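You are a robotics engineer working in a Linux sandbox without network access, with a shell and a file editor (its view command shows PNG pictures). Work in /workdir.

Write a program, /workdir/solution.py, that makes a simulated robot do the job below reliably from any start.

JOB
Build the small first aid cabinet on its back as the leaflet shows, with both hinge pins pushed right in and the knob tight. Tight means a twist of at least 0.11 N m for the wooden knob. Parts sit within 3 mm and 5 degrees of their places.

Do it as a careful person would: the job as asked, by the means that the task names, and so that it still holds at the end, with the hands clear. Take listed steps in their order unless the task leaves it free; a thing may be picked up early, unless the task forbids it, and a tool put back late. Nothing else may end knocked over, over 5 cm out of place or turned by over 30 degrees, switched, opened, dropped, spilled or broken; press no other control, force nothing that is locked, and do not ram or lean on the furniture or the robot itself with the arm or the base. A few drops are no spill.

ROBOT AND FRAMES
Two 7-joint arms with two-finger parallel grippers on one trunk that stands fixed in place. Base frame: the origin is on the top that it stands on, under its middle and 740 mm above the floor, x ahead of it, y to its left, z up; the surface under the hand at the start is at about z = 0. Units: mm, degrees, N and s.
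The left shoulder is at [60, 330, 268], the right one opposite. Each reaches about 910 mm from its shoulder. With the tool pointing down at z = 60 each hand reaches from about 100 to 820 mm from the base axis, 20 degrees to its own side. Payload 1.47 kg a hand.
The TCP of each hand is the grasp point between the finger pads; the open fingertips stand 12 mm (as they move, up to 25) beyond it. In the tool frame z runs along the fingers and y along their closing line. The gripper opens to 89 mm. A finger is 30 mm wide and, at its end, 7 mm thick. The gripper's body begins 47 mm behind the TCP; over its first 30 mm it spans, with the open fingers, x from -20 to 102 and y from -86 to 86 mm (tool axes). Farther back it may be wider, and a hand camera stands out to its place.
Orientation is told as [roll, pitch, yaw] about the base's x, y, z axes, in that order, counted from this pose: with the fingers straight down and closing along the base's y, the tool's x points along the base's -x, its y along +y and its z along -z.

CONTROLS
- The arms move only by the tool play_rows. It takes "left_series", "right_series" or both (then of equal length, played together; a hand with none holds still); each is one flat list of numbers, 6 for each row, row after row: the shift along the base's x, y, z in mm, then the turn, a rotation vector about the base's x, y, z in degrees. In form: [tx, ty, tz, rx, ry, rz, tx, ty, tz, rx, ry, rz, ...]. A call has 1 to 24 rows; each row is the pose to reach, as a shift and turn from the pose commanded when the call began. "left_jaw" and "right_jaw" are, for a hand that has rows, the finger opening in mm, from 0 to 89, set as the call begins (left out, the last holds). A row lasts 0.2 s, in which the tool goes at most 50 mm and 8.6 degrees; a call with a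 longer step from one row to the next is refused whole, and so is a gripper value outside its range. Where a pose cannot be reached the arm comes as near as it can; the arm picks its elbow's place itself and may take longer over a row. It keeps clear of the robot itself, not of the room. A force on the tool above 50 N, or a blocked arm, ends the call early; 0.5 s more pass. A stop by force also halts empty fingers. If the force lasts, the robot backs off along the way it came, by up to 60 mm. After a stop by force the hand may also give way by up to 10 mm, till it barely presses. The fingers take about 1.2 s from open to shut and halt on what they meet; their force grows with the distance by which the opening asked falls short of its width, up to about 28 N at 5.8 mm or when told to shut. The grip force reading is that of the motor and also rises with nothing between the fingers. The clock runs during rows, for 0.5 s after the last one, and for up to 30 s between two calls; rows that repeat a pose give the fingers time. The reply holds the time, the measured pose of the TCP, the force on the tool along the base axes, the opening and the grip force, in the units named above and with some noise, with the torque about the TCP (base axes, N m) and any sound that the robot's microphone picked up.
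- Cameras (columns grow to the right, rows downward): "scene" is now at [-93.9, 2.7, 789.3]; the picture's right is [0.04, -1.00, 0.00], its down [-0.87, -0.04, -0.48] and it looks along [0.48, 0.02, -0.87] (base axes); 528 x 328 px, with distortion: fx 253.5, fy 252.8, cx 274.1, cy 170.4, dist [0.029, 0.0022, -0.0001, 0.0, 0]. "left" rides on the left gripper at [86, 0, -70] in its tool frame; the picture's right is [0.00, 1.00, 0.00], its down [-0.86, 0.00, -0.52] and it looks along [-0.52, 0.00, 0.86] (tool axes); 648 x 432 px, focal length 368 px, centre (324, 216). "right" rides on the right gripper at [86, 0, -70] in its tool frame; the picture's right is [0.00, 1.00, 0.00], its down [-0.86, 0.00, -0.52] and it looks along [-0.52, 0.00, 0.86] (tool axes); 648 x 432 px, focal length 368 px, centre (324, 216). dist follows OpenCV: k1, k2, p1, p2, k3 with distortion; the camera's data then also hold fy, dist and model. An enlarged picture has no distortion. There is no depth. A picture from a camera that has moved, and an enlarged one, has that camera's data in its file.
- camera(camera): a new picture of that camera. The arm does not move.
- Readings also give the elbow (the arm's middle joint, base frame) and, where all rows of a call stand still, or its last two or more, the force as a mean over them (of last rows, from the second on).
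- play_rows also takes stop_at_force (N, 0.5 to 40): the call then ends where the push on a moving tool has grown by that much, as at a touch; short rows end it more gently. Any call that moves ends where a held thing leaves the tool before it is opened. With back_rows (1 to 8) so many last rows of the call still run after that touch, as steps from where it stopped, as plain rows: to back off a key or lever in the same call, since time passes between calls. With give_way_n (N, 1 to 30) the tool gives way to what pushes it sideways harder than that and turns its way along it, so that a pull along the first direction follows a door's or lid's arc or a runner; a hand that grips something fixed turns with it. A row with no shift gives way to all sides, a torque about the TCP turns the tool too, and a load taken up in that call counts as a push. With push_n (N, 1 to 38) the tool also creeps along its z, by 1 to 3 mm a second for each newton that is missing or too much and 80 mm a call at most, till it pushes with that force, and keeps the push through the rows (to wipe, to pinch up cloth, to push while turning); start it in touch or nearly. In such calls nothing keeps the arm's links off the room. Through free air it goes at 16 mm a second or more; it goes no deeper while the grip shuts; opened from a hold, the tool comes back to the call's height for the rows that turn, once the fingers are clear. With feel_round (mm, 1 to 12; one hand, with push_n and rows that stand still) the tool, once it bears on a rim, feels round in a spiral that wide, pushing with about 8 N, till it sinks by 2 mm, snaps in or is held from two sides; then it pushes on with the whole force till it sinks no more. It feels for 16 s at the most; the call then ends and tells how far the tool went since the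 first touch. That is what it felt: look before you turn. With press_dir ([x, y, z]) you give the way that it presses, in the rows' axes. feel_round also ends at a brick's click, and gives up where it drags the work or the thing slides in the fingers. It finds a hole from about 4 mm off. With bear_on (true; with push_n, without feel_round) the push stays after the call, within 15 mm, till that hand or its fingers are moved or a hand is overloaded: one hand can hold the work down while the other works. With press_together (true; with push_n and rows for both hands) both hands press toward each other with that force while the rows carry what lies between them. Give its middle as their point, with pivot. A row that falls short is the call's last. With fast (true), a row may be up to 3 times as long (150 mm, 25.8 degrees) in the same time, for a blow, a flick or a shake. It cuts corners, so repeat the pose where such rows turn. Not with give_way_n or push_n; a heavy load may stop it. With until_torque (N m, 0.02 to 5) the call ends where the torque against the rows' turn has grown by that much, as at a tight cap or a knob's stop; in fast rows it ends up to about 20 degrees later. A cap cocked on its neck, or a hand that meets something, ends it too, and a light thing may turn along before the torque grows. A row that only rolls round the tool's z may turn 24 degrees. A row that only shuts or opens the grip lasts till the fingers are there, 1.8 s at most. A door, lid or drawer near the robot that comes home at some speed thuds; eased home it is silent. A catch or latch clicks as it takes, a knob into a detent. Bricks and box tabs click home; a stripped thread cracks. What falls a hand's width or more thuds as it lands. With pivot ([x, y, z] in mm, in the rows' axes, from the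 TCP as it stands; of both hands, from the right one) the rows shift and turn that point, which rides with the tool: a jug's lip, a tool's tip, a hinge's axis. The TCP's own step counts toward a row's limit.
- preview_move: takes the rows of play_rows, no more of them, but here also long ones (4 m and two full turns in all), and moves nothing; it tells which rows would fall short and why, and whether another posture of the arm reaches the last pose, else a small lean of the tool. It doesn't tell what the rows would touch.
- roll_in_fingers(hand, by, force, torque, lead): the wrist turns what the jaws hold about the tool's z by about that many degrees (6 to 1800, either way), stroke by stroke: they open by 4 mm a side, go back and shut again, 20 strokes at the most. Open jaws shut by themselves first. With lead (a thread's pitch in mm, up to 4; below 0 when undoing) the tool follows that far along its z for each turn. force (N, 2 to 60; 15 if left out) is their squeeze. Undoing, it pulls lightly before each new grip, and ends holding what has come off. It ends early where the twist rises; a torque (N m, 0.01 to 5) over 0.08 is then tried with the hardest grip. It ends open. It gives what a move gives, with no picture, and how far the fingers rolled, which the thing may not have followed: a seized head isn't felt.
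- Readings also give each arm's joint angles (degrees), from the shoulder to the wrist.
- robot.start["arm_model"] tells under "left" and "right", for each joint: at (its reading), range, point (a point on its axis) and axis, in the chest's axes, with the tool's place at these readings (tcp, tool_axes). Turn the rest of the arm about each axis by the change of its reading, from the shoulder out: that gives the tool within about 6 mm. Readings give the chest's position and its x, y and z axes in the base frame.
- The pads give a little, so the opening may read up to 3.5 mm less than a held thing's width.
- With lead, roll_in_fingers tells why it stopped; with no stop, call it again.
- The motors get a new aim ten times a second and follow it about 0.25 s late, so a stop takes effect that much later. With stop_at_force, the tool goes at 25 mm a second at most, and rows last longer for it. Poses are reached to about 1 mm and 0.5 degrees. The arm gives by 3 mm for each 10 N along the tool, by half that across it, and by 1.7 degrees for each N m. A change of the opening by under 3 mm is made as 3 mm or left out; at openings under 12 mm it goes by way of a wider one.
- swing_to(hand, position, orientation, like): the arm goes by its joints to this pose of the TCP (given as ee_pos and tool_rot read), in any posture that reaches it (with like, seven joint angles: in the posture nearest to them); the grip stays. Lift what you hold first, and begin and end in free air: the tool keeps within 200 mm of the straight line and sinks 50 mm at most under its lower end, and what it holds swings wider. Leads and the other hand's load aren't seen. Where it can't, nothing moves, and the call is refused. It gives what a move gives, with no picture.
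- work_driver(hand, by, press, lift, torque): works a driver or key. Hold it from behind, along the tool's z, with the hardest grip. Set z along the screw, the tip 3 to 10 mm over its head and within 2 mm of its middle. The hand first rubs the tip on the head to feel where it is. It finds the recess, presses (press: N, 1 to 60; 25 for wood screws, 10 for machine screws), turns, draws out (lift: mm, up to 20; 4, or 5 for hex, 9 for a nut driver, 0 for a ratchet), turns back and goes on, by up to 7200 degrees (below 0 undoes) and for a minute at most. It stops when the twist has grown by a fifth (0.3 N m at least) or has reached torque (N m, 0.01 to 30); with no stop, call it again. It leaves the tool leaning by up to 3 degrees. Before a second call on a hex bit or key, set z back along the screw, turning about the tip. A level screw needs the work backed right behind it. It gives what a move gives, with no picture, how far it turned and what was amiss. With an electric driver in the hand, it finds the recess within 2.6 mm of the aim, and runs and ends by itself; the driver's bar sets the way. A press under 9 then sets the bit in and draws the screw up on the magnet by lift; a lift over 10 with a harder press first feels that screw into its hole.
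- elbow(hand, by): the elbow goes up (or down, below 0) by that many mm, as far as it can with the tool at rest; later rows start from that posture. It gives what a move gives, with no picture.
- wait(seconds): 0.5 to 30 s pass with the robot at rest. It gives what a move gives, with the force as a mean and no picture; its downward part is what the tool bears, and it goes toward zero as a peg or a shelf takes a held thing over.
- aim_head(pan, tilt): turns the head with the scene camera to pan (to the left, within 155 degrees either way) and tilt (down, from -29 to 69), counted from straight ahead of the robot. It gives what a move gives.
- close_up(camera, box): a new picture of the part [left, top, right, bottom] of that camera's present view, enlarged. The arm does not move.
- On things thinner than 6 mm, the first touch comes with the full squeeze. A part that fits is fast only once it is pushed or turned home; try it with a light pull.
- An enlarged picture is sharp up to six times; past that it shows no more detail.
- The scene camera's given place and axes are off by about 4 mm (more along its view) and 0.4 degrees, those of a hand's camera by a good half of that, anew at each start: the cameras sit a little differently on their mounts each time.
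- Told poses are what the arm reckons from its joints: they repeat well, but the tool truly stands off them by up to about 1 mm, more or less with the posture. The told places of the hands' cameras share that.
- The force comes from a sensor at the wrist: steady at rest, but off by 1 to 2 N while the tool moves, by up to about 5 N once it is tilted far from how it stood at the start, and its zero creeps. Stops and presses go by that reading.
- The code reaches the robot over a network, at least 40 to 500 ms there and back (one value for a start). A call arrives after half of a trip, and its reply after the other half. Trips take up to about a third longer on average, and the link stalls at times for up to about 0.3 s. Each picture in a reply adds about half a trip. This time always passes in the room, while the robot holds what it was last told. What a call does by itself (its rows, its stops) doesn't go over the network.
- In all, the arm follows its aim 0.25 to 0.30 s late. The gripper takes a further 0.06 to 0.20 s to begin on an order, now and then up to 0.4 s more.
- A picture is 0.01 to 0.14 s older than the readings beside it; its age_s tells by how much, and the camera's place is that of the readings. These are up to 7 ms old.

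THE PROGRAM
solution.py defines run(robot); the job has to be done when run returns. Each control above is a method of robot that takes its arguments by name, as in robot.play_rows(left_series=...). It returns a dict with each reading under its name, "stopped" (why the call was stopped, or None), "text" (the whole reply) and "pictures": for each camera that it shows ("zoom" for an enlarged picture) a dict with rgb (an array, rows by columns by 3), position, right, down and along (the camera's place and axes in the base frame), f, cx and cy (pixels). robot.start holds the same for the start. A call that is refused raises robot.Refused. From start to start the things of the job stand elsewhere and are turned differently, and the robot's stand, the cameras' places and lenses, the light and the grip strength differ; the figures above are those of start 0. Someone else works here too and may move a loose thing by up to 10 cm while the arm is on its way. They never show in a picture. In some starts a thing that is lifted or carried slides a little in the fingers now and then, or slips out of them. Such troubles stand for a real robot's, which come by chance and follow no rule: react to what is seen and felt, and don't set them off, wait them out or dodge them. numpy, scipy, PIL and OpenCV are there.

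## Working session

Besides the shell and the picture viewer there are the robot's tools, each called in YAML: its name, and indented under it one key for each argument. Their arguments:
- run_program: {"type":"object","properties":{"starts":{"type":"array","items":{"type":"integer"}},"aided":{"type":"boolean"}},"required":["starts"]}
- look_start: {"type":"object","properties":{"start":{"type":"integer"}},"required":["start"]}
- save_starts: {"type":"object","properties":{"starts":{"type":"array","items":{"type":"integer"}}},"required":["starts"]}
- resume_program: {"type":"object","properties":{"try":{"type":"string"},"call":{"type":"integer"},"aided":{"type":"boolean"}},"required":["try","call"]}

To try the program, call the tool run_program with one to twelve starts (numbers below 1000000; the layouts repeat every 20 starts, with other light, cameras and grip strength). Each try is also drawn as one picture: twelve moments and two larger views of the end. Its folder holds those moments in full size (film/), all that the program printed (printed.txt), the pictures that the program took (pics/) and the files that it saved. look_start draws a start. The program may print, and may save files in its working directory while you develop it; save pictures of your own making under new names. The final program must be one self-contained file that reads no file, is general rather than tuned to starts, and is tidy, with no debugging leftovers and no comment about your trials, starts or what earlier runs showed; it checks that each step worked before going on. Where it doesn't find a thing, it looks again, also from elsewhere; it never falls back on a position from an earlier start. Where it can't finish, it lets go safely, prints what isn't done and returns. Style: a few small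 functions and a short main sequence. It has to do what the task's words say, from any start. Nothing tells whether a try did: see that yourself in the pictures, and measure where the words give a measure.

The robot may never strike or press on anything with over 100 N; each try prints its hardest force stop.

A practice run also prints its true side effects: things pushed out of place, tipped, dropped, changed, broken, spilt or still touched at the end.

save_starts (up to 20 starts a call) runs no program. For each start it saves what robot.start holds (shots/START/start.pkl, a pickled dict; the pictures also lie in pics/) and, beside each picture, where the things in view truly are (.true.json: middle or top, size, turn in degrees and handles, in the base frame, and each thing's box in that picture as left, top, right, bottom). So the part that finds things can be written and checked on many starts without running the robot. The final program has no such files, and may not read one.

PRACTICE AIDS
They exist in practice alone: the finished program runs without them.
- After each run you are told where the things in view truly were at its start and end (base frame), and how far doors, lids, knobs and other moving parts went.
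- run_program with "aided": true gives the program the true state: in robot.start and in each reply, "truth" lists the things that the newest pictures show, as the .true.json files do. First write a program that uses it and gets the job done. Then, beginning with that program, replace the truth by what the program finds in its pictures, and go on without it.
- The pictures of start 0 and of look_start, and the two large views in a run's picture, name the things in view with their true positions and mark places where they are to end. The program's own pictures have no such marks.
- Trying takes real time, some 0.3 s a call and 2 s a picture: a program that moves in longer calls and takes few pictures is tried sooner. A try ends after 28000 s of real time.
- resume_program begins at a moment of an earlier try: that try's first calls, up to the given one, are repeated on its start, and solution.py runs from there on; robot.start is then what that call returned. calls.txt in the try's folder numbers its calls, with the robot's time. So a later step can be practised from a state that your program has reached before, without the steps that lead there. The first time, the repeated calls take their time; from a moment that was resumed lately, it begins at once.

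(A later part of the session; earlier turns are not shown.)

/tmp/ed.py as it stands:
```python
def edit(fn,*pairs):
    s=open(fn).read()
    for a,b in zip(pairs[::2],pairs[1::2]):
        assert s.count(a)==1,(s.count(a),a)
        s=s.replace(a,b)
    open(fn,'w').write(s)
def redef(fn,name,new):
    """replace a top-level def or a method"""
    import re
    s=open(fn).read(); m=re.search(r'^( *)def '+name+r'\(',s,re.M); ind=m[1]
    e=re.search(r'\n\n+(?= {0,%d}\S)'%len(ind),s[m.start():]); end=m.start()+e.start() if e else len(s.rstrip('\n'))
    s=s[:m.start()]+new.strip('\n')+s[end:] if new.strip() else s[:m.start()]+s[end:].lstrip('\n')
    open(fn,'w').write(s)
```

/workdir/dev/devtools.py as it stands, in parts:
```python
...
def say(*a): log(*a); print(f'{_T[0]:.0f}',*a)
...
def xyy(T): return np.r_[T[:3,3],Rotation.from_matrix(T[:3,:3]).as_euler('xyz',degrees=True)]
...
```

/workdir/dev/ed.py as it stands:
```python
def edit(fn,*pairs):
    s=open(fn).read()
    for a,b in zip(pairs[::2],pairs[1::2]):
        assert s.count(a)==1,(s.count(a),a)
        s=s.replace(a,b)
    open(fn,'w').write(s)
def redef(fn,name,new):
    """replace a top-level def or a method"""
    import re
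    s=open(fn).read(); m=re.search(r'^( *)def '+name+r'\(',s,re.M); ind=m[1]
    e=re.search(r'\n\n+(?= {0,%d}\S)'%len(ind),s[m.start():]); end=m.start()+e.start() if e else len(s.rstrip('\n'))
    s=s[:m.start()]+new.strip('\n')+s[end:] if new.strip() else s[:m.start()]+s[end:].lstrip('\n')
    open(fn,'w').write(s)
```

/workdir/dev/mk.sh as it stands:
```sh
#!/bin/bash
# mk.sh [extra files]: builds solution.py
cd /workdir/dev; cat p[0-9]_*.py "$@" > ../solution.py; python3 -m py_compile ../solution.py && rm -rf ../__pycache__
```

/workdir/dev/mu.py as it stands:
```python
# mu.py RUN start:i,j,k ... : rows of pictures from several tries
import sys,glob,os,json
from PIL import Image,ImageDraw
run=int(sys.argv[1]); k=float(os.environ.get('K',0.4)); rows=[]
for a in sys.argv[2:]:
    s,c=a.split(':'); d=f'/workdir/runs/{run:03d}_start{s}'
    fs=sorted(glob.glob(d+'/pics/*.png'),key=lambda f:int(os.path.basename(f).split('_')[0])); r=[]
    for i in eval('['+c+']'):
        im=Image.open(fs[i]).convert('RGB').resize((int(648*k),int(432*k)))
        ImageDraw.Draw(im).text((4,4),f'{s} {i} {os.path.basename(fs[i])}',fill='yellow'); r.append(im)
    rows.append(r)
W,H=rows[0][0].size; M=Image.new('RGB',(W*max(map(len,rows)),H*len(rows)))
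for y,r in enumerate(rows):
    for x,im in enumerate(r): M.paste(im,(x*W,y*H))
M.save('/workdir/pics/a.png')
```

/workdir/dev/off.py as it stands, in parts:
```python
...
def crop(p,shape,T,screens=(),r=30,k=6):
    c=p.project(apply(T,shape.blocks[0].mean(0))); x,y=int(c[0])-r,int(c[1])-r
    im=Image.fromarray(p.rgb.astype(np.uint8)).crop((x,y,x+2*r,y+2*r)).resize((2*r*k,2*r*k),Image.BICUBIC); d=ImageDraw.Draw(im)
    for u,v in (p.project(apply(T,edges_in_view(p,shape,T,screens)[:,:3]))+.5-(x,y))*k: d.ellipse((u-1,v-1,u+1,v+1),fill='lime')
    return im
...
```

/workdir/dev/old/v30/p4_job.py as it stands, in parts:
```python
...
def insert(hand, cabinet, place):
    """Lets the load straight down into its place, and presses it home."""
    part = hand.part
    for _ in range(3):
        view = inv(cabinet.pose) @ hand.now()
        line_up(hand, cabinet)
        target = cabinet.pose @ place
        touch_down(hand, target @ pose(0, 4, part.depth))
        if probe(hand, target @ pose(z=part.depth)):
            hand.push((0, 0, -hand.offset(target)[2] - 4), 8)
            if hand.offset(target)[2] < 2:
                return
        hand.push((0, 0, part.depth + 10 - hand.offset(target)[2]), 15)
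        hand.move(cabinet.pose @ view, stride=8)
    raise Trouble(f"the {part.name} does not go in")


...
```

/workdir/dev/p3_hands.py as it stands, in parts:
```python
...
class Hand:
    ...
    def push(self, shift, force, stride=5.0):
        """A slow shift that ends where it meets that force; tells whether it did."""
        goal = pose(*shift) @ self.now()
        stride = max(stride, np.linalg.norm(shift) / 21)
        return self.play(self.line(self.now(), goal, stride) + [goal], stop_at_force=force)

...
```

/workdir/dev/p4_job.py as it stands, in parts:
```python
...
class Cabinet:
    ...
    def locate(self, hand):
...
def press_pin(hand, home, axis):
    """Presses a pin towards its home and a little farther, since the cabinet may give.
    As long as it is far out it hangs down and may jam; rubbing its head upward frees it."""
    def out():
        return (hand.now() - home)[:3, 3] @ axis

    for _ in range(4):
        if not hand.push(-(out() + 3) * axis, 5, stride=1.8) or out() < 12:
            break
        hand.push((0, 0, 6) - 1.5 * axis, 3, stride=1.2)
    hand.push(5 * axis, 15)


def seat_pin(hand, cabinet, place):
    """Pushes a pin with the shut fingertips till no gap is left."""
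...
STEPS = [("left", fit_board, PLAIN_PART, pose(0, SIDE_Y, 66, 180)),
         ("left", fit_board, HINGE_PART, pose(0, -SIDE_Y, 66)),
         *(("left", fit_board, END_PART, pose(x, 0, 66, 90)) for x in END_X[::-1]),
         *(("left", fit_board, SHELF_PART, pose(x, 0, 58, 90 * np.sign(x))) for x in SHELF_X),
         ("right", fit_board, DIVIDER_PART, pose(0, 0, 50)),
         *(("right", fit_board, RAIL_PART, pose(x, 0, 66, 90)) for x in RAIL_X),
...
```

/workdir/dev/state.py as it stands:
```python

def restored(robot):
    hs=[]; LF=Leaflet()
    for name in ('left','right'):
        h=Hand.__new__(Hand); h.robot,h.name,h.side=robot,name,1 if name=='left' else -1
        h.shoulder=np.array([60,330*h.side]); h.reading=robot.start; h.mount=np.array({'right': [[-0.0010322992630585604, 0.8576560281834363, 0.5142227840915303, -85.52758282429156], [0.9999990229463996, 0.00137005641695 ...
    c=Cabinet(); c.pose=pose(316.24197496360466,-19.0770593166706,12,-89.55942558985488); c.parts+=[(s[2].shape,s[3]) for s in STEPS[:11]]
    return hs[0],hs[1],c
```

```bash
cd /workdir/dev; tail -22 devtools.py; python3 res2.py 95 353 12; cat > x16.py <<'E'

def _run(robot):
    left,right,cabinet=restored(robot); hands=(right,left); h=right
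    step=STEPS[len(cabinet.parts)-1]
    cabinet.locate(h); seat_pin(h,cabinet,step[3]); say('seated', xyy(cabinet.pose))
E
./mk.sh devtools.py state.py x16.py
```

```text
            if 'short' in r['text']: log('  PREVIEW',len(list(k.values())[0])//6,r['text'].replace('\n',' ')[:330])
            return r
        def roll_in_fingers(s,**k):
            r=_roll(**k); _T[0]=r['t']; log('ROLL',r['stopped'],r['right_ee_pos'],r['right_grip_width'],[l for l in r['text'].split('\n') if 'roll' in l]); return r
    try: _run(Proxy())
    except Exception as e:
        import traceback; log(traceback.format_exc()); print('CRASH',repr(e))
    finally: _pk.dump(dict(pics=PICS,fits=FITS,parts=[(_name(s),p) for s,p in _CAB[0].parts]),open('dump.pkl','wb')); print('end',_T[0],len(PICS),'pics')
_md=measure_door
def measure_door(hand,cabinet):
    d=_md(hand,cabinet); t={x['name']:np.array(x['centre']) for x in PICS[-1]['truth'] or []}; R=cabinet.pose[:3,:3]; e=inv(cabinet.pose)@d
    tr=[((t[n]-t['cabinet back panel'])@R-w)[:2].round(1) for n,w in (('glazed cabinet door',(0,-7,0)),) if n in t and 'cabinet back panel' in t]
    say('DOOR',e[:2,3].round(1),round(yaw_of(e),1),'truth',*tr,'like',[round(float(x['like']),2) for x in FITS[-2:]])
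    return d

_pg=pin_gap
def pin_gap(hand,cabinet,place):
    b=cabinet.pose; g=_pg(hand,cabinet,place); t=PICS[-1]['truth'] or []; R=cabinet.pose[:3,:3]; T=cabinet.pose@place
    pan=[np.array(x['centre']) for x in t if x['name']=='cabinet back panel']
    tr=[(abs(((x['centre']-pan[0])@R)[0])-128).round(1) for x in t if x['name']=='hinge pin' and pan and np.linalg.norm(x['centre']-T[:3,3])<50]
    say('GAP',int(np.sign(place[0,3])),'pic',len(PICS)-1,g if g is None else round(g,1),'shift',apply(inv(b@place),T[:3,3])[0].round(1),'truth',*tr); PICS[-1]['gap']=(T,g)
    return g
right [ 2.28  2.51 -0.75  0.07 -0.03  0.03] [np.float64(1.0), np.float64(0.99), np.float64(1.0), np.float64(1.0), np.float64(1.0), np.float64(0.99)]
-0.07499999999980211
left [ 0.61  0.29  1.49  0.21 -0.05  0.16] [np.float64(1.0), np.float64(0.99), np.float64(1.0), np.float64(1.0), np.float64(1.0), np.float64(0.99)]
0.07500000000020002
```

resume_program:
  try: "095_start353"
  call: 798
  aided: true

```text
start 353: the program ran to its end; ended at 1705 s after 42 calls; force stops 0; side effects: none; picture: runs/096_start353/film.png
truly, at the start (base frame, mm): cabinet back panel middle [405.0, -68.0, 6.0], turned -97.0 degrees; hinge side middle [303.0, 206.0, 47.0], turned 164.0 degrees; plain side middle [289.0, 158.0, 41.0], turned 164.0 degrees; end board middle [351.0, 369.0, 46.0], turned -106.0 degrees; grooved shelf middle [326.0, 284.0, 42.0], turned -106.0 degrees; end board middle [339.0, 327.0, 46.0], turned -106.0 degrees; grooved shelf middle [314.0, 242.0, 42.0], turned -106.0 degrees; divider middle [347.0, -571.0, 30.0], turned -35.0 degrees; guard rail middle [130.0, -51.0, 6.0], turned -18.0 degrees; guard rail middle [196.0, -195.0, 6.0], turned -2.0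 degrees; guard rail middle [223.0, 0.0, 6.0], turned -13.0 degrees; glazed cabinet door middle [374.0, -338.0, 30.0], turned 179.0 degrees; hinge pin middle [269.0, -517.0, 13.0], turned -125.0 degrees; wooden knob middle [546.0, -500.0, 15.0], turned -105.0 degrees; door rest middle [374.0, -344.0, 9.0], turned -1.0 degrees; board stand middle [320.0, 263.0, 15.0], turned -106.0 degrees
truly, at the end (base frame, mm): cabinet back panel middle [404.0, -73.0, 6.0], turned -96.0 degrees; hinge side middle [315.0, -64.0, 46.0], turned -96.0 degrees; plain side middle [487.0, -81.0, 40.0], turned 84.0 degrees; end board middle [391.0, -198.0, 45.0], turned -96.0 degrees; grooved shelf middle [400.0, -114.0, 41.0], turned 84.0 degrees; end board middle [418.0, 53.0, 45.0], turned -96.0 degrees; grooved shelf middle [409.0, -31.0, 41.0], turned -96.0 degrees; divider middle [404.0, -72.0, 37.0], turned 84.0 degrees; guard rail middle [415.0, 27.0, 72.0], turned -96.0 degrees; guard rail middle [397.0, -140.0, 72.0], turned -96.0 degrees; glazed cabinet door middle [397.0, -73.0, 90.0], turned -96.0 degrees; hinge pin middle [321.0, 65.0, 84.0], turned 84.0 degrees; board stand middle [320.0, 263.0, 15.0], turned -106.0 degrees; red knob middle [305.0, 465.0, 16.0], turned -90.0 degrees; long glazing bead middle [380.0, 550.0, 9.0], turned 0.0 degrees; first aid sign middle [230.0, 540.0, 6.0], turned 180.0 degrees
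1640 GAP -1 pic 1 28.7 shift -0.0 truth 28.8
1678 GAP -1 pic 2 11.4 shift -5.2 truth 10.0
1704 GAP -1 pic 3 0 shift -2.1 truth 0.9
1704 seated [404.11 -70.85  11.76   0.     0.   -95.78]
end 1704.4 4 pics
```

```bash
cd /workdir/dev; grep -v "cand\|FIT" ../runs/096_start353/log.txt | cut -c1-260 | tail -36
```

```text
 1639.8 r n=3   goal [324.37  49.62 168.72   0.    31.   -90.  ] err [ 0.47 -0.27  0.03 -0.2  -0.1   0.17] F [ 1.2 -0.5 -0.2] M [0.04 0.16 0.1 ] w 59.5 q7 -79.3 
 1639.8 PIC 1 right [324.1  49.2 168.5  -0.1  30.9 -89.8]
 1639.8 GAP -1 pic 1 28.7 shift -0.0 truth 28.8
 1643.0 r n=1  {'right_jaw': 0.0} goal [324.1  49.2 168.5  -0.1  30.9 -89.8] err [-0.05  0.1   0.09  0.1   0.   -0.  ] F [ 1.2 -0.5 -0.2] M [0.04 0.15 0.1 ] w 0.0 q7 -79.3 
 1644.1 r n=1   goal [324.2  49.2 190.   -0.   30.9 -89.8] err [-0.72  0.3   0.04  0.    0.    0.  ] F [ 1.3 -1.  -0.5] M [0.12 0.17 0.1 ] w 0.0 q7 -75.3 
 1646.2 r n=5   goal [335.22 151.12 190.     0.     0.   -97.49] err [ 0.07  0.39 -0.2   0.1   0.2  -0.31] F [ 0.2 -0.2  0. ] M [0.02 0.04 0.01] w 0.0 q7 -17.6 
 1648.0 r n=4   goal [335.22 151.12 143.76   0.     0.   -97.49] err [ 0.32 -0.79 -0.16 -0.1  -0.    0.09] F [ 0.4 -0.4  0.1] M [0.03 0.07 0.01] w 0.0 q7 -17.1 
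 1651.6 r n=13  {'stop_at_force': 5} goal [334.4 150.9  83.6  -0.1   0.  -97.4] err [-0.15  0.38  0.4  -0.1  -0.    0.  ] F [ 0.4 -0.2  0.2] M [0.01 0.08 0.  ] w 0.0 q7 -15.6 
 1654.6 r n=23  {'stop_at_force': 5} goal [329.65 111.81  84.    -0.2    0.   -97.4 ] err [-28.26  -0.49   0.2    0.1    0.2    0.2 ] F [ 0.3 -0.4  0.1] M [0.03 0.07 0.  ] w 0.0 q7 -16.3 stopped in row 10 (right hand): the force on the tool changed by as much 
 1657.1 r n=7  {'stop_at_force': 3} goal [332.6  138.41  90.2   -0.1    0.2  -97.2 ] err [ 0.25  0.53  0.1  -0.    0.1   0.  ] F [ 0.5 -0.2 -0.4] M [0.   0.09 0.  ] w 0.0 q7 -16.6 
 1659.3 r n=16  {'stop_at_force': 5} goal [329.64 111.81  90.3   -0.1    0.3  -97.2 ] err [-21.73  -0.27  -0.31  -0.     0.1    0.1 ] F [ 0.3 -0.7  0.2] M [0.07 0.07 0.  ] w 0.0 q7 -17.1 stopped in row 6 (right hand): the force on the tool changed by as much a
 1661.8 r n=7  {'stop_at_force': 3} goal [331.9  131.91  96.1   -0.1    0.4  -97.1 ] err [-0.64  0.42 -0.3   0.1  -0.4  -0.  ] F [ 0.3 -0.3  0.1] M [0.   0.05 0.  ] w 0.0 q7 -17.0 
 1663.7 r n=13  {'stop_at_force': 5} goal [329.68 111.8   95.8    0.     0.   -97.1 ] err [-18.28   0.36   0.8    0.1    0.4   -0.  ] F [ 0.3 -0.2  0.2] M [-0.01  0.07  0.  ] w 0.0 q7 -17.3 stopped in row 5 (right hand): the force on the tool changed by as muc
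 1666.0 r n=7  {'stop_at_force': 3} goal [332.1  128.41 102.6    0.1    0.4  -97.1 ] err [-0.71  0.21 -0.71 -0.4  -0.5  -0.  ] F [ 0.6 -0.4  0. ] M [ 0.02  0.11 -0.01] w 0.0 q7 -17.8 
 1668.7 r n=11  {'stop_at_force': 5} goal [330.12 111.75 101.9   -0.3   -0.1  -97.1 ] err [-7.51 -0.85  0.51 -0.    0.1  -0.4 ] F [ 0.2 -0.3 -0.2] M [0.02 0.05 0.  ] w 0.0 q7 -18.0 stopped in row 8 (right hand): the force on the tool changed by as much as was 
 1670.1 r n=2  {'stop_at_force': 15} goal [330.85 124.26 102.4   -0.3    0.   -97.5 ] err [-0.6   0.37 -0.2   0.1   0.1   0.  ] F [ 0.4 -0.6  0. ] M [0.05 0.08 0.01] w 0.0 q7 -17.7 
 1672.3 r n=1  {'right_jaw': 60.0} goal [331.3 124.8 102.2  -0.2   0.1 -97.5] err [ 0.11 -0.09 -0.2  -0.1   0.   -0.  ] F [ 0.4 -0.5  0.2] M [0.06 0.07 0.  ] w 60.4 q7 -17.7 
 1673.9 r n=3   goal [331.2 124.7 190.   -0.3   0.1 -97.5] err [-0.1  -0.01  0.1   0.    0.    0.  ] F [ 0.5 -0.4 -0.1] M [0.03 0.1  0.  ] w 60.4 q7 -19.8 
 1675.8 r n=5   goal [324.26  49.59 190.     0.    31.   -90.  ] err [-0.23  0.54 -0.02  0.25 -0.1   0.09] F [ 1.4 -0.7 -0.5] M [0.08 0.19 0.1 ] w 60.4 q7 -75.8 
 1677.5 r n=3   goal [324.26  49.59 168.72   0.    31.   -90.  ] err [ 0.45 -0.56 -0.57 -0.15 -0.1  -0.09] F [ 1.3 -0.9 -0.4] M [0.11 0.16 0.1 ] w 60.4 q7 -79.5 
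 1677.5 PIC 2 right [323.7  49.5 168.   -0.2  30.9 -90.1]
 1677.5 GAP -1 pic 2 11.4 shift -5.2 truth 10.0
 1680.2 r n=1  {'right_jaw': 0.0} goal [323.7  49.5 168.   -0.2  30.9 -90.1] err [-0.05 -0.    0.09  0.   -0.   -0.  ] F [ 1.3 -0.9 -0.5] M [0.11 0.16 0.1 ] w 0.0 q7 -79.5 
 1681.4 r n=1   goal [323.7  49.5 190.   -0.2  30.9 -90.1] err [ 0.   -0.    0.58  0.05  0.   -0.09] F [ 1.5 -0.9 -0.5] M [0.12 0.18 0.11] w 0.0 q7 -75.6 
 1683.5 r n=5   goal [326.45 126.48 190.     0.     0.   -95.78] err [-0.71  0.88 -0.4  -0.   -0.    0.18] F [ 0.4 -0.2  0.3] M [0.01 0.08 0.  ] w 0.0 q7 -20.4 
 1686.7 r n=4   goal [326.45 126.48 143.76   0.     0.   -95.78] err [ 0.29 -1.03  0.54 -0.1   0.1   0.28] F [ 0.4 -0.4  0.2] M [0.03 0.08 0.01] w 0.0 q7 -19.2 
 1689.7 r n=10  {'stop_at_force': 5} goal [325.4 126.3 104.3  -0.1   0.1 -95.5] err [-0.23  0.28 -0.4   0.    0.   -0.  ] F [ 0.3 -0.3 -0.1] M [0.   0.06 0.  ] w 0.0 q7 -17.8 
 1693.1 r n=12  {'stop_at_force': 5} goal [323.75 107.26 103.9   -0.1    0.1  -95.5 ] err [ 0.33  0.28  0.1   0.    0.   -0.  ] F [ 0.4 -0.2  0.1] M [0.01 0.09 0.  ] w 0.0 q7 -19.4 
 1694.6 r n=2  {'stop_at_force': 15} goal [324.5  111.87 104.    -0.1    0.1  -95.5 ] err [-0.37 -0.64 -0.2   0.    0.   -0.  ] F [ 0.3 -0.4  0.2] M [0.03 0.05 0.  ] w 0.0 q7 -18.9 
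 1696.8 r n=1  {'right_jaw': 60.0} goal [323.9 112.3 103.8  -0.1   0.1 -95.5] err [ 0.05  0.51 -0.1   0.    0.   -0.4 ] F [ 0.3 -0.5  0.1] M [0.04 0.06 0.  ] w 59.5 q7 -18.6 
 1699.6 r n=3   goal [324.4 112.2 190.   -0.1   0.1 -95.9] err [ 0.26 -0.58  0.7   0.1   0.1   0.  ] F [ 0.3 -0.5  0. ] M [0.03 0.07 0.  ] w 59.5 q7 -21.4 
 1702.8 r n=5   goal [319.51  44.93 190.     0.    31.   -90.  ] err [-0.01  0.19 -0.12  0.05  0.    0.09] F [ 1.6 -0.5  0. ] M [0.03 0.2  0.12] w 59.5 q7 -76.6 
 1704.4 r n=3   goal [319.51  44.93 168.72   0.    31.   -90.  ] err [ 1.06 -0.61  0.03  0.   -0.1  -0.  ] F [ 1.7 -0.7 -0.2] M [0.07 0.22 0.13] w 59.5 q7 -80.1 
 1704.4 PIC 3 right [318.9  44.  168.2   0.   30.9 -90. ]
 1704.4 GAP -1 pic 3 0 shift -2.1 truth 0.9
 1704.4 seated [404.11 -70.85  11.76   0.     0.   -95.78]
```

```bash
cd /workdir/dev; python3 res2.py 94 347 11 >/dev/null; ./mk.sh devtools.py state.py x16.py
```

```text
(no output)
```

resume_program:
  try: "094_start347"
  call: 668
  aided: true

```text
start 347: the program ran to its end; ended at 1248 s after 62 calls; force stops 0; side effects: none; picture: runs/097_start347/film.png
truly, at the start (base frame, mm): cabinet back panel middle [394.0, 38.0, 6.0], turned -86.0 degrees; hinge side middle [363.0, 300.0, 47.0], turned -166.0 degrees; plain side middle [375.0, 251.0, 41.0], turned -166.0 degrees; end board middle [322.0, 464.0, 46.0], turned -76.0 degrees; grooved shelf middle [343.0, 379.0, 42.0], turned -76.0 degrees; end board middle [333.0, 422.0, 46.0], turned -76.0 degrees; grooved shelf middle [354.0, 336.0, 42.0], turned -76.0 degrees; divider middle [350.0, -406.0, 30.0], turned 3.0 degrees; guard rail middle [189.0, 130.0, 6.0], turned 5.0 degrees; guard rail middle [158.0, -83.0, 6.0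], turned 17.0 degrees; guard rail middle [231.0, 46.0, 6.0], turned 5.0 degrees; glazed cabinet door middle [360.0, -238.0, 30.0], turned 180.0 degrees; hinge pin middle [211.0, -413.0, 13.0], turned -87.0 degrees; hinge pin middle [255.0, -411.0, 13.0], turned -87.0 degrees; wooden knob middle [575.0, -392.0, 15.0], turned -127.0 degrees; board stand middle [349.0, 358.0, 15.0], turned -76.0 degrees
truly, at the end (base frame, mm): cabinet back panel middle [393.0, 46.0, 6.0], turned -88.0 degrees; hinge side middle [304.0, 44.0, 46.0], turned -88.0 degrees; plain side middle [476.0, 48.0, 40.0], turned 92.0 degrees; end board middle [398.0, -80.0, 45.0], turned -88.0 degrees; grooved shelf middle [395.0, 4.0, 41.0], turned 92.0 degrees; end board middle [389.0, 172.0, 45.0], turned -88.0 degrees; grooved shelf middle [392.0, 88.0, 41.0], turned -88.0 degrees; divider middle [393.0, 46.0, 37.0], turned 92.0 degrees; guard rail middle [393.0, 62.0, 72.0], turned 92.0 degrees; guard rail middle [390.0, 146.0, 72.0], turned -88.0 degrees; guard rail middle [396.0, -22.0, 72.0], turned 92.0 degrees; glazed cabinet door middle [387.0, 47.0, 90.0], turned -88.0 degrees; hinge pin middle [301.0, -85.0, 84.0], turned -88.0 degrees; hinge pin middle [256.0, -411.0, 13.0], turned -87.0 degrees; door rest middle [360.0, -245.0, 9.0], turned 0.0 degrees; red knob middle [305.0, 565.0, 16.0], turned -90.0 degrees
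1160 GAP 1 pic 1 26.0 shift 0.8 truth 24.5
1192 GAP 1 pic 2 23.8 shift -5.9 truth 22.5
1223 GAP 1 pic 3 19.8 shift -3.7 truth 17.4
1248 GAP 1 pic 4 0 shift -2.8 truth 0.3
1248 seated [393.51  48.31  12.09   0.     0.   -88.35]
end 1247.6 5 pics
```

```bash
cd /workdir/dev; grep "stop_at\|GAP" ../runs/097_start347/log.txt | cut -c1-220 | tail -36
```

```text
 1160.5 GAP 1 pic 1 26.0 shift 0.8 truth 24.5
 1169.9 r n=13  {'stop_at_force': 5} goal [ 310.5 -170.1   84.3   -0.1   -0.1  -85.9] err [-0.19  0.11  0.   -0.   -0.   -0.  ] F [-0.5  0.8  1.5] M [-0.11 -0.1   0.  ] w 0.0 q7 -68.8 
 1172.2 r n=22  {'stop_at_force': 5} goal [ 307.99 -133.41   84.3    -0.1    -0.1   -85.9 ] err [27.46 -0.05 -0.85 -0.    0.1   0.  ] F [-0.3  0.5  1.2] M [-0.07 -0.07 -0.01] w 0.0 q7 -67.3 stopped in row 8 (right hand):
 1174.2 r n=7  {'stop_at_force': 3} goal [ 309.79 -159.3    89.5    -0.1     0.    -85.9 ] err [ 0.4  -0.02  0.7  -0.   -0.1  -0.  ] F [-0.2  1.   1.1] M [-0.13 -0.05 -0.02] w 0.0 q7 -67.3 
 1175.5 r n=16  {'stop_at_force': 5} goal [ 307.92 -133.41   90.2    -0.1    -0.1   -85.9 ] err [25.74 -0.26 -0.45 -0.    0.1   0.  ] F [0.1 0.7 0.8] M [-0.09 -0.01  0.  ] w 0.0 q7 -67.2 stopped in row 3 (right hand): th
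 1177.5 r n=7  {'stop_at_force': 3} goal [ 309.39 -157.6    95.8    -0.1     0.    -85.9 ] err [-0.03  1.01  0.6  -0.   -0.1  -0.  ] F [-0.1  0.4  1.2] M [-0.09 -0.03 -0.01] w 0.0 q7 -67.1 
 1178.9 r n=15  {'stop_at_force': 5} goal [ 308.67 -133.36   96.4    -0.1    -0.1   -85.9 ] err [23.49 -0.15 -0.84 -0.    0.1   0.  ] F [0.  0.7 0.9] M [-0.09 -0.03  0.  ] w 0.0 q7 -67.0 stopped in row 3 (right hand): th
 1180.9 r n=7  {'stop_at_force': 3} goal [ 310.09 -155.3   101.6    -0.1     0.    -85.9 ] err [ 0.13  0.4   0.5  -0.   -0.1  -0.  ] F [-0.5  0.5  1.2] M [-0.09 -0.1  -0.01] w 0.0 q7 -66.9 
 1182.3 r n=14  {'stop_at_force': 5} goal [ 308.92 -133.34  102.1    -0.1    -0.1   -85.9 ] err [21.39 -0.35 -0.64 -0.    0.1   0.  ] F [-0.2  0.7  1.3] M [-0.1  -0.06 -0.02] w 0.0 q7 -66.7 stopped in row 4 (right hand):
 1184.4 r n=7  {'stop_at_force': 3} goal [ 309.99 -153.2   107.5    -0.1     0.    -85.9 ] err [ 0.59 -0.14  0.3  -0.    0.    0.  ] F [-0.3  1.   0.9] M [-0.13 -0.08 -0.01] w 0.0 q7 -66.7 
 1185.6 r n=3  {'stop_at_force': 15} goal [ 310.26 -158.79  107.8    -0.1     0.    -85.9 ] err [-0.56  0.38 -0.2  -0.    0.    0.  ] F [-0.5  0.8  1.2] M [-0.1 -0.1  0. ] w 0.0 q7 -67.4 
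 1191.5 GAP 1 pic 2 23.8 shift -5.9 truth 22.5
 1201.1 r n=13  {'stop_at_force': 5} goal [ 306.1 -162.8   83.8   -0.2    0.1  -87. ] err [-0.68  0.34  0.2   0.    0.   -0.  ] F [0.  0.9 1.3] M [-0.12 -0.03  0.  ] w 0.0 q7 -66.5 
 1203.4 r n=21  {'stop_at_force': 5} goal [ 304.72 -127.71   84.     -0.2     0.1   -87.  ] err [25.43  0.05 -0.66  0.    0.   -0.  ] F [-0.1  0.6  1.2] M [-0.08 -0.05 -0.01] w 0.0 q7 -65.1 stopped in row 8 (right hand):
 1205.4 r n=7  {'stop_at_force': 3} goal [ 306.03 -151.6    89.3    -0.2     0.1   -87.  ] err [ 0.72  0.43  1.    0.    0.   -0.  ] F [0.  0.9 1.2] M [-0.13 -0.04 -0.01] w 0.0 q7 -65.1 
 1206.7 r n=15  {'stop_at_force': 5} goal [ 305.3  -127.68   90.3    -0.2     0.1   -87.  ] err [23.84 -0.34 -0.26  0.    0.   -0.  ] F [0.  0.9 1.2] M [-0.11 -0.04 -0.01] w 0.0 q7 -65.0 stopped in row 3 (right hand): th
 1208.8 r n=7  {'stop_at_force': 3} goal [ 306.13 -150.     96.     -0.2     0.1   -87.  ] err [ 0.78 -0.37 -0.4   0.    0.   -0.  ] F [-0.3  0.8  1. ] M [-0.1  -0.09  0.  ] w 0.0 q7 -65.0 
 1210.0 r n=14  {'stop_at_force': 5} goal [ 304.67 -127.71   95.6    -0.2     0.1   -87.  ] err [22.52 -0.05 -0.56  0.    0.   -0.  ] F [-0.2  0.5  1.1] M [-0.06 -0.05 -0.01] w 0.0 q7 -64.9 stopped in row 3 (right hand):
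 1212.0 r n=7  {'stop_at_force': 3} goal [ 305.73 -148.7   101.     -0.2     0.1   -87.  ] err [-0.28  0.39  0.7   0.    0.   -0.  ] F [-0.5  0.7  0.7] M [-0.09 -0.1  -0.01] w 0.0 q7 -64.7 
 1213.3 r n=13  {'stop_at_force': 5} goal [ 305.09 -127.69  101.7    -0.2     0.1   -87.  ] err [19.82 -0.32 -0.17  0.    0.   -0.  ] F [-0.1  0.9  0.9] M [-0.12 -0.05 -0.01] w 0.0 q7 -64.6 stopped in row 4 (right hand):
 1215.4 r n=7  {'stop_at_force': 3} goal [ 305.73 -146.    107.5    -0.2     0.1   -87.  ] err [ 0.6   0.04  0.5   0.    0.   -0.  ] F [-0.4  0.5  1.1] M [-0.05 -0.09 -0.01] w 0.0 q7 -64.5 
 1216.7 r n=3  {'stop_at_force': 15} goal [ 306.04 -151.59  108.     -0.2     0.1   -87.  ] err [-0.06  0.56 -0.3   0.    0.   -0.  ] F [-0.4  0.8  1.1] M [-0.1  -0.08  0.  ] w 0.0 q7 -65.2 
 1222.6 GAP 1 pic 3 19.8 shift -3.7 truth 17.4
 1232.0 r n=14  {'stop_at_force': 5} goal [ 303.5 -154.8   84.     0.    -0.2  -87.8] err [-0.27  0.71 -0.1  -0.1   0.   -0.1 ] F [-0.5  0.5  1.2] M [-0.06 -0.1   0.  ] w 0.0 q7 -63.8 
 1234.3 r n=18  {'stop_at_force': 5} goal [ 303.03 -124.1    83.9    -0.1    -0.2   -87.9 ] err [19.34  0.56  0.43  0.1   0.1   0.1 ] F [-0.3  0.7  1.5] M [-0.08 -0.06 -0.01] w 0.0 q7 -62.1 stopped in row 8 (right hand):
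 1236.3 r n=7  {'stop_at_force': 3} goal [ 304.24 -141.9    90.4     0.     -0.1   -87.8 ] err [-0.02 -0.54 -0.5  -0.   -0.1  -0.  ] F [-0.2 -0.2  1. ] M [-0.02 -0.07 -0.01] w 0.0 q7 -62.0 
 1239.3 r n=11  {'stop_at_force': 5} goal [ 303.02 -124.1    89.9     0.     -0.2   -87.8 ] err [ 2.49 -0.21  0.09 -0.   -0.   -0.1 ] F [0.  0.  1.4] M [-0.07 -0.04 -0.01] w 0.0 q7 -59.5 stopped in row 11 (right hand): t
 1240.6 r n=3  {'stop_at_force': 15} goal [ 303.09 -131.6    90.      0.     -0.2   -87.9 ] err [ 0.21  0.2  -0.1   0.   -0.    0.  ] F [-0.5  0.5  1.2] M [-0.05 -0.1  -0.01] w 0.0 q7 -60.3 
 1247.6 GAP 1 pic 4 0 shift -2.8 truth 0.3
```

```bash
cd /workdir/dev; ls ../runs/097_start347/pics | head -20; python3 - <<'E'
import glob,os
from PIL import Image,ImageDraw
fs=sorted(glob.glob('/workdir/runs/097_start347/pics/*right.png'),key=lambda f:int(os.path.basename(f).split('_')[0]))[-4:]
f2=sorted(glob.glob('/workdir/runs/094_start347/pics/*.png'),key=lambda f:int(os.path.basename(f).split('_')[0]))
ims=[Image.open(f).convert('RGB').crop((285,130,375,320)).resize((360,760),Image.BICUBIC) for f in fs]+[Image.open(f2[129]).convert('RGB').crop((265,0,385,253)).resize((360,760),Image.BICUBIC)]
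M=Image.new('RGB',(360*5,760))
for i,im in enumerate(ims): M.paste(im,(360*i,0))
M.save('/workdir/pics/a.png')
E
```

```text
728_right.json
728_right.png
733_right.json
733_right.png
737_right.json
737_right.png
756_right.json
756_right.png
776_right.json
776_right.png
791_right.json
791_right.png
```

View /workdir/pics/a.png

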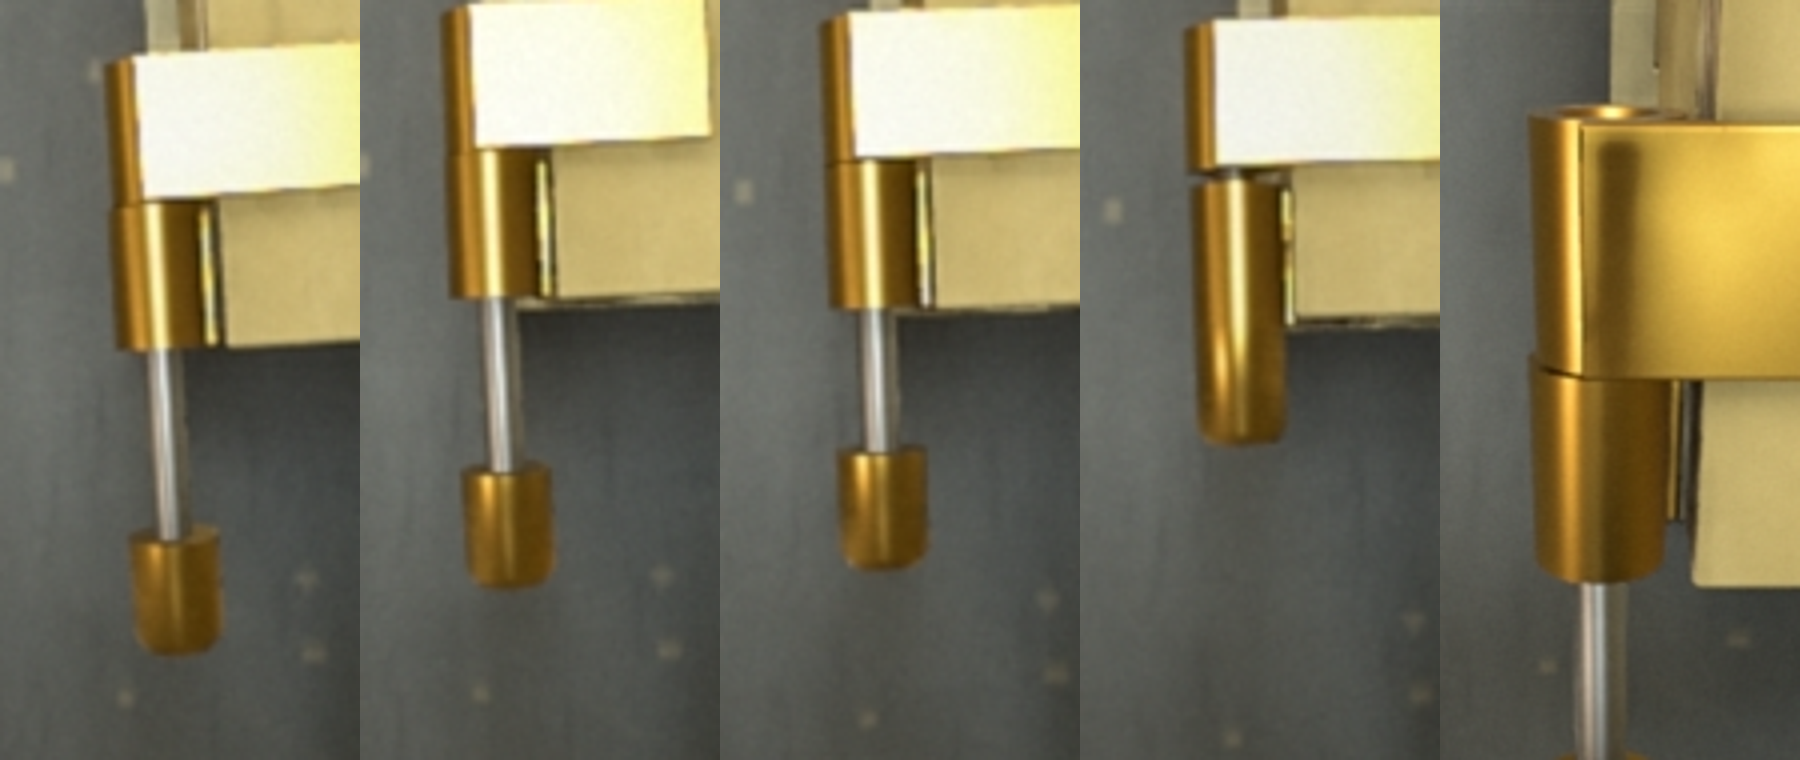

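```bash
cd /workdir/dev; cat > /tmp/e.py <<'E'
from ed import *
edit('/workdir/dev/p4_job.py',"        hand.push((0, 0, 6) - 1.5 * axis, 3, stride=1.2)\n","        hand.push((0, 0, 10) - 7 * axis, 5, stride=1.8)\n","    for _ in range(4):\n        if not hand.push(-(out()","    for _ in range(3):\n        if not hand.push(-(out()")
E
PYTHONPATH=/tmp python3 /tmp/e.py; ./mk.sh devtools.py state.py x16.py
```

```text
(no output)
```

resume_program:
  try: "094_start347"
  call: 668
  aided: true

```text
start 347: the program ran to its end; ended at 1189 s after 26 calls; force stops 0; side effects: none; picture: runs/098_start347/film.png
truly, at the start (base frame, mm): cabinet back panel middle [394.0, 38.0, 6.0], turned -86.0 degrees; hinge side middle [363.0, 300.0, 47.0], turned -166.0 degrees; plain side middle [375.0, 251.0, 41.0], turned -166.0 degrees; end board middle [322.0, 464.0, 46.0], turned -76.0 degrees; grooved shelf middle [343.0, 379.0, 42.0], turned -76.0 degrees; end board middle [333.0, 422.0, 46.0], turned -76.0 degrees; grooved shelf middle [354.0, 336.0, 42.0], turned -76.0 degrees; divider middle [350.0, -406.0, 30.0], turned 3.0 degrees; guard rail middle [189.0, 130.0, 6.0], turned 5.0 degrees; guard rail middle [158.0, -83.0, 6.0], turned 17.0 degrees; guard rail middle [231.0, 46.0, 6.0], turned 5.0 degrees; glazed cabinet door middle [360.0, -238.0, 30.0], turned 180.0 degrees; hinge pin middle [211.0, -413.0, 13.0], turned -87.0 degrees; hinge pin middle [255.0, -411.0, 13.0], turned -87.0 degrees; wooden knob middle [575.0, -392.0, 15.0], turned -127.0 degrees; board stand middle [349.0, 358.0, 15.0], turned -76.0 degrees
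truly, at the end (base frame, mm): cabinet back panel middle [393.0, 41.0, 6.0], turned -87.0 degrees; hinge side middle [304.0, 36.0, 46.0], turned -87.0 degrees; plain side middle [476.0, 46.0, 40.0], turned 93.0 degrees; grooved shelf middle [396.0, -1.0, 41.0], turned 93.0 degrees; grooved shelf middle [391.0, 83.0, 41.0], turned -87.0 degrees; divider middle [393.0, 41.0, 37.0], turned 93.0 degrees; guard rail middle [393.0, 57.0, 72.0], turned 93.0 degrees; guard rail middle [388.0, 141.0, 72.0], turned -87.0 degrees; guard rail middle [398.0, -27.0, 72.0], turned 93.0 degrees; glazed cabinet door middle [386.0, 41.0, 90.0], turned -87.0 degrees; hinge pin middle [304.0, -92.0, 84.0], turned -86.0 degrees; hinge pin middle [256.0, -411.0, 13.0], turned -87.0 degrees; door rest middle [360.0, -245.0, 9.0], turned 0.0 degrees; red knob middle [305.0, 565.0, 16.0], turned -90.0 degrees; pin block middle [296.0, -408.0, 8.0], turned -87.0 degrees; short glazing bead middle [415.0, 560.0, 9.0], turned -90.0 degrees
1160 GAP 1 pic 1 25.9 shift 0.7 truth 24.5
1189 GAP 1 pic 2 0 shift -4.6 truth 0.6
1189 seated [393.62  42.62  12.05   0.     0.   -87.27]
end 1188.6 3 pics
```

```bash
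cd /workdir/dev; grep "stop_at\|GAP" ../runs/098_start347/log.txt | cut -c1-220 | tail -36
```

```text
 1160.5 GAP 1 pic 1 25.9 shift 0.7 truth 24.5
 1169.9 r n=13  {'stop_at_force': 5} goal [ 311.1 -169.5   83.8   -0.    -0.2  -86. ] err [ 0.4  -0.03  1.    0.1  -0.   -0.1 ] F [-0.5  0.8  1.5] M [-0.11 -0.1   0.  ] w 0.0 q7 -68.4 
 1172.4 r n=22  {'stop_at_force': 5} goal [ 308.48 -133.21   84.8     0.1    -0.2   -86.1 ] err [25.62 -0.42 -0.59  0.   -0.   -0.  ] F [-0.1  0.8  1. ] M [-0.11 -0.04 -0.01] w 0.0 q7 -66.6 stopped in row 9 (right hand):
 1174.7 r n=8  {'stop_at_force': 5} goal [ 309.3  -151.82   94.3     0.1    -0.2   -86.1 ] err [ 0.32  0.58  0.3   0.   -0.   -0.  ] F [-0.4 -0.7  1.1] M [-0.05 -0.09  0.  ] w 0.0 q7 -65.8 
 1176.1 r n=12  {'stop_at_force': 5} goal [ 308.55 -133.21   94.6     0.1    -0.2   -86.1 ] err [17.25  0.18  0.24  0.   -0.   -0.  ] F [-0.4  0.7  1. ] M [-0.08 -0.1  -0.01] w 0.0 q7 -65.5 stopped in row 4 (right hand):
 1178.3 r n=8  {'stop_at_force': 5} goal [ 309.4  -143.42  104.9     0.1    -0.2   -86.1 ] err [ 0.25 -0.52 -0.5   0.   -0.   -0.  ] F [-0.2  0.8  0.7] M [-0.09 -0.07 -0.01] w 0.0 q7 -64.7 
 1180.4 r n=7  {'stop_at_force': 5} goal [ 308.15 -133.24  104.4     0.1    -0.2   -86.1 ] err [ 0.3   0.53 -0.1   0.   -0.1   0.  ] F [-0.1 -1.   1.7] M [-0.12 -0.07 -0.01] w 0.0 q7 -63.0 
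 1181.7 r n=3  {'stop_at_force': 15} goal [ 309.06 -138.49  104.3     0.1    -0.3   -86.1 ] err [ 0.59 -0.4  -0.   -0.    0.1  -0.  ] F [0.  0.6 0.9] M [-0.08 -0.03  0.  ] w 0.0 q7 -63.9 
 1188.6 GAP 1 pic 2 0 shift -4.6 truth 0.6
```

```bash
cd /workdir/dev; python3 res2.py 95 353 12 >/dev/null; ./mk.sh devtools.py state.py x16.py
```

```text
(no output)
```

resume_program:
  try: "095_start353"
  call: 798
  aided: true

```text
start 353: the program ran to its end; ended at 1698 s after 38 calls; force stops 0; side effects: none; picture: runs/099_start353/film.png
truly, at the start (base frame, mm): cabinet back panel middle [405.0, -68.0, 6.0], turned -97.0 degrees; hinge side middle [303.0, 206.0, 47.0], turned 164.0 degrees; plain side middle [289.0, 158.0, 41.0], turned 164.0 degrees; end board middle [351.0, 369.0, 46.0], turned -106.0 degrees; grooved shelf middle [326.0, 284.0, 42.0], turned -106.0 degrees; end board middle [339.0, 327.0, 46.0], turned -106.0 degrees; grooved shelf middle [314.0, 242.0, 42.0], turned -106.0 degrees; divider middle [347.0, -571.0, 30.0], turned -35.0 degrees; guard rail middle [130.0, -51.0, 6.0], turned -18.0 degrees; guard rail middle [196.0, -195.0, 6.0], turned -2.0 degrees; guard rail middle [223.0, 0.0, 6.0], turned -13.0 degrees; glazed cabinet door middle [374.0, -338.0, 30.0], turned 179.0 degrees; hinge pin middle [269.0, -517.0, 13.0], turned -125.0 degrees; wooden knob middle [546.0, -500.0, 15.0], turned -105.0 degrees; door rest middle [374.0, -344.0, 9.0], turned -1.0 degrees; board stand middle [320.0, 263.0, 15.0], turned -106.0 degrees
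truly, at the end (base frame, mm): cabinet back panel middle [404.0, -70.0, 6.0], turned -97.0 degrees; hinge side middle [315.0, -61.0, 46.0], turned -97.0 degrees; plain side middle [487.0, -80.0, 40.0], turned 83.0 degrees; grooved shelf middle [400.0, -112.0, 41.0], turned 84.0 degrees; grooved shelf middle [410.0, -28.0, 41.0], turned -96.0 degrees; divider middle [404.0, -70.0, 37.0], turned 83.0 degrees; guard rail middle [416.0, 29.0, 72.0], turned -96.0 degrees; guard rail middle [397.0, -138.0, 72.0], turned -96.0 degrees; glazed cabinet door middle [397.0, -71.0, 90.0], turned -96.0 degrees; hinge pin middle [323.0, 67.0, 84.0], turned 83.0 degrees; board stand middle [320.0, 263.0, 15.0], turned -106.0 degrees; red knob middle [305.0, 465.0, 16.0], turned -90.0 degrees; long glazing bead middle [380.0, 550.0, 9.0], turned 0.0 degrees; first aid sign middle [230.0, 540.0, 6.0], turned 180.0 degrees; short glazing bead middle [415.0, 505.0, 9.0], turned -90.0 degrees; short glazing bead middle [415.0, 460.0, 9.0], turned -90.0 degrees
1640 GAP -1 pic 1 28.8 shift -0.5 truth 28.9
1668 GAP -1 pic 2 16.4 shift -2.5 truth 14.6
1698 GAP -1 pic 3 0 shift -0.6 truth -0.8
1698 seated [404.58 -68.14  11.79   0.     0.   -96.37]
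end 1697.5 4 pics
```

```bash
cd /workdir/dev; grep "stop_at\|GAP" ../runs/099_start353/log.txt | cut -c1-220 | tail -36; K=0.36 python3 mu.py 95 "350:*range(141,149)" "350:*range(149,157)" "351:*range(116,124)" "354:*range(110,118)" "355:*range(109,117)" "358:*range(107,115)" "367:*range(100,108)" "379:*range(147,155)" "380:*range(107,115)"
```

```text
 1639.7 GAP -1 pic 1 28.8 shift -0.5 truth 28.9
 1651.4 r n=14  {'stop_at_force': 5} goal [334.  151.1  83.1   0.3   0.  -97. ] err [ 0.19  0.12 -0.2   0.   -0.1   0.  ] F [ 0.3 -0.2  0.2] M [-0.01  0.07  0.  ] w 0.0 q7 -15.5 
 1654.3 r n=22  {'stop_at_force': 5} goal [328.97 111.41  82.9    0.3   -0.1  -97.  ] err [-28.67  -0.26   0.85  -0.     0.3    0.1 ] F [0.2 0.  0.2] M [-0.03  0.05  0.  ] w 0.0 q7 -16.2 stopped in row 9 (right hand): th
 1657.0 r n=8  {'stop_at_force': 5} goal [331.3  132.96  93.7    0.3    0.2  -96.9 ] err [-0.06  0.19 -0.4   0.    0.    0.  ] F [0.4 0.8 0.2] M [-0.02  0.07  0.  ] w 0.0 q7 -16.9 
 1659.5 r n=14  {'stop_at_force': 5} goal [328.7  111.45  93.3    0.3    0.2  -96.9 ] err [-14.26  -0.01  -0.15  -0.3   -0.1   -0.4 ] F [ 0.4 -0.3  0.1] M [0.01 0.07 0.  ] w 0.0 q7 -17.3 stopped in row 7 (right hand): th
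 1660.9 r n=2  {'stop_at_force': 15} goal [331.04 130.56  93.2    0.     0.1  -97.3 ] err [-0.53  0.69 -0.4  -0.    0.1   0.1 ] F [ 0.4 -0.4 -0.1] M [0.02 0.07 0.  ] w 0.0 q7 -17.0 
 1668.3 GAP -1 pic 2 16.4 shift -2.5 truth 14.6
 1681.5 r n=14  {'stop_at_force': 5} goal [330.9 136.5  83.9   0.2  -0.  -96.5] err [-0.03  0.3  -0.4  -0.   -0.    0.  ] F [ 0.2 -0.5  0.2] M [0.05 0.04 0.01] w 0.0 q7 -15.6 
 1685.9 r n=17  {'stop_at_force': 5} goal [327.94 109.01  83.5    0.2   -0.   -96.5 ] err [-0.18 -0.06  0.7  -0.   -0.    0.  ] F [0.6 1.3 0.6] M [0.01 0.07 0.  ] w 0.0 q7 -17.4 
 1687.4 r n=3  {'stop_at_force': 15} goal [328.49 114.17  84.2    0.2   -0.   -96.5 ] err [ 0.7  -0.31 -0.7  -0.   -0.    0.  ] F [ 0.3 -0.4  0.2] M [0.03 0.07 0.  ] w 0.0 q7 -17.1 
 1697.5 GAP -1 pic 3 0 shift -0.6 truth -0.8
```

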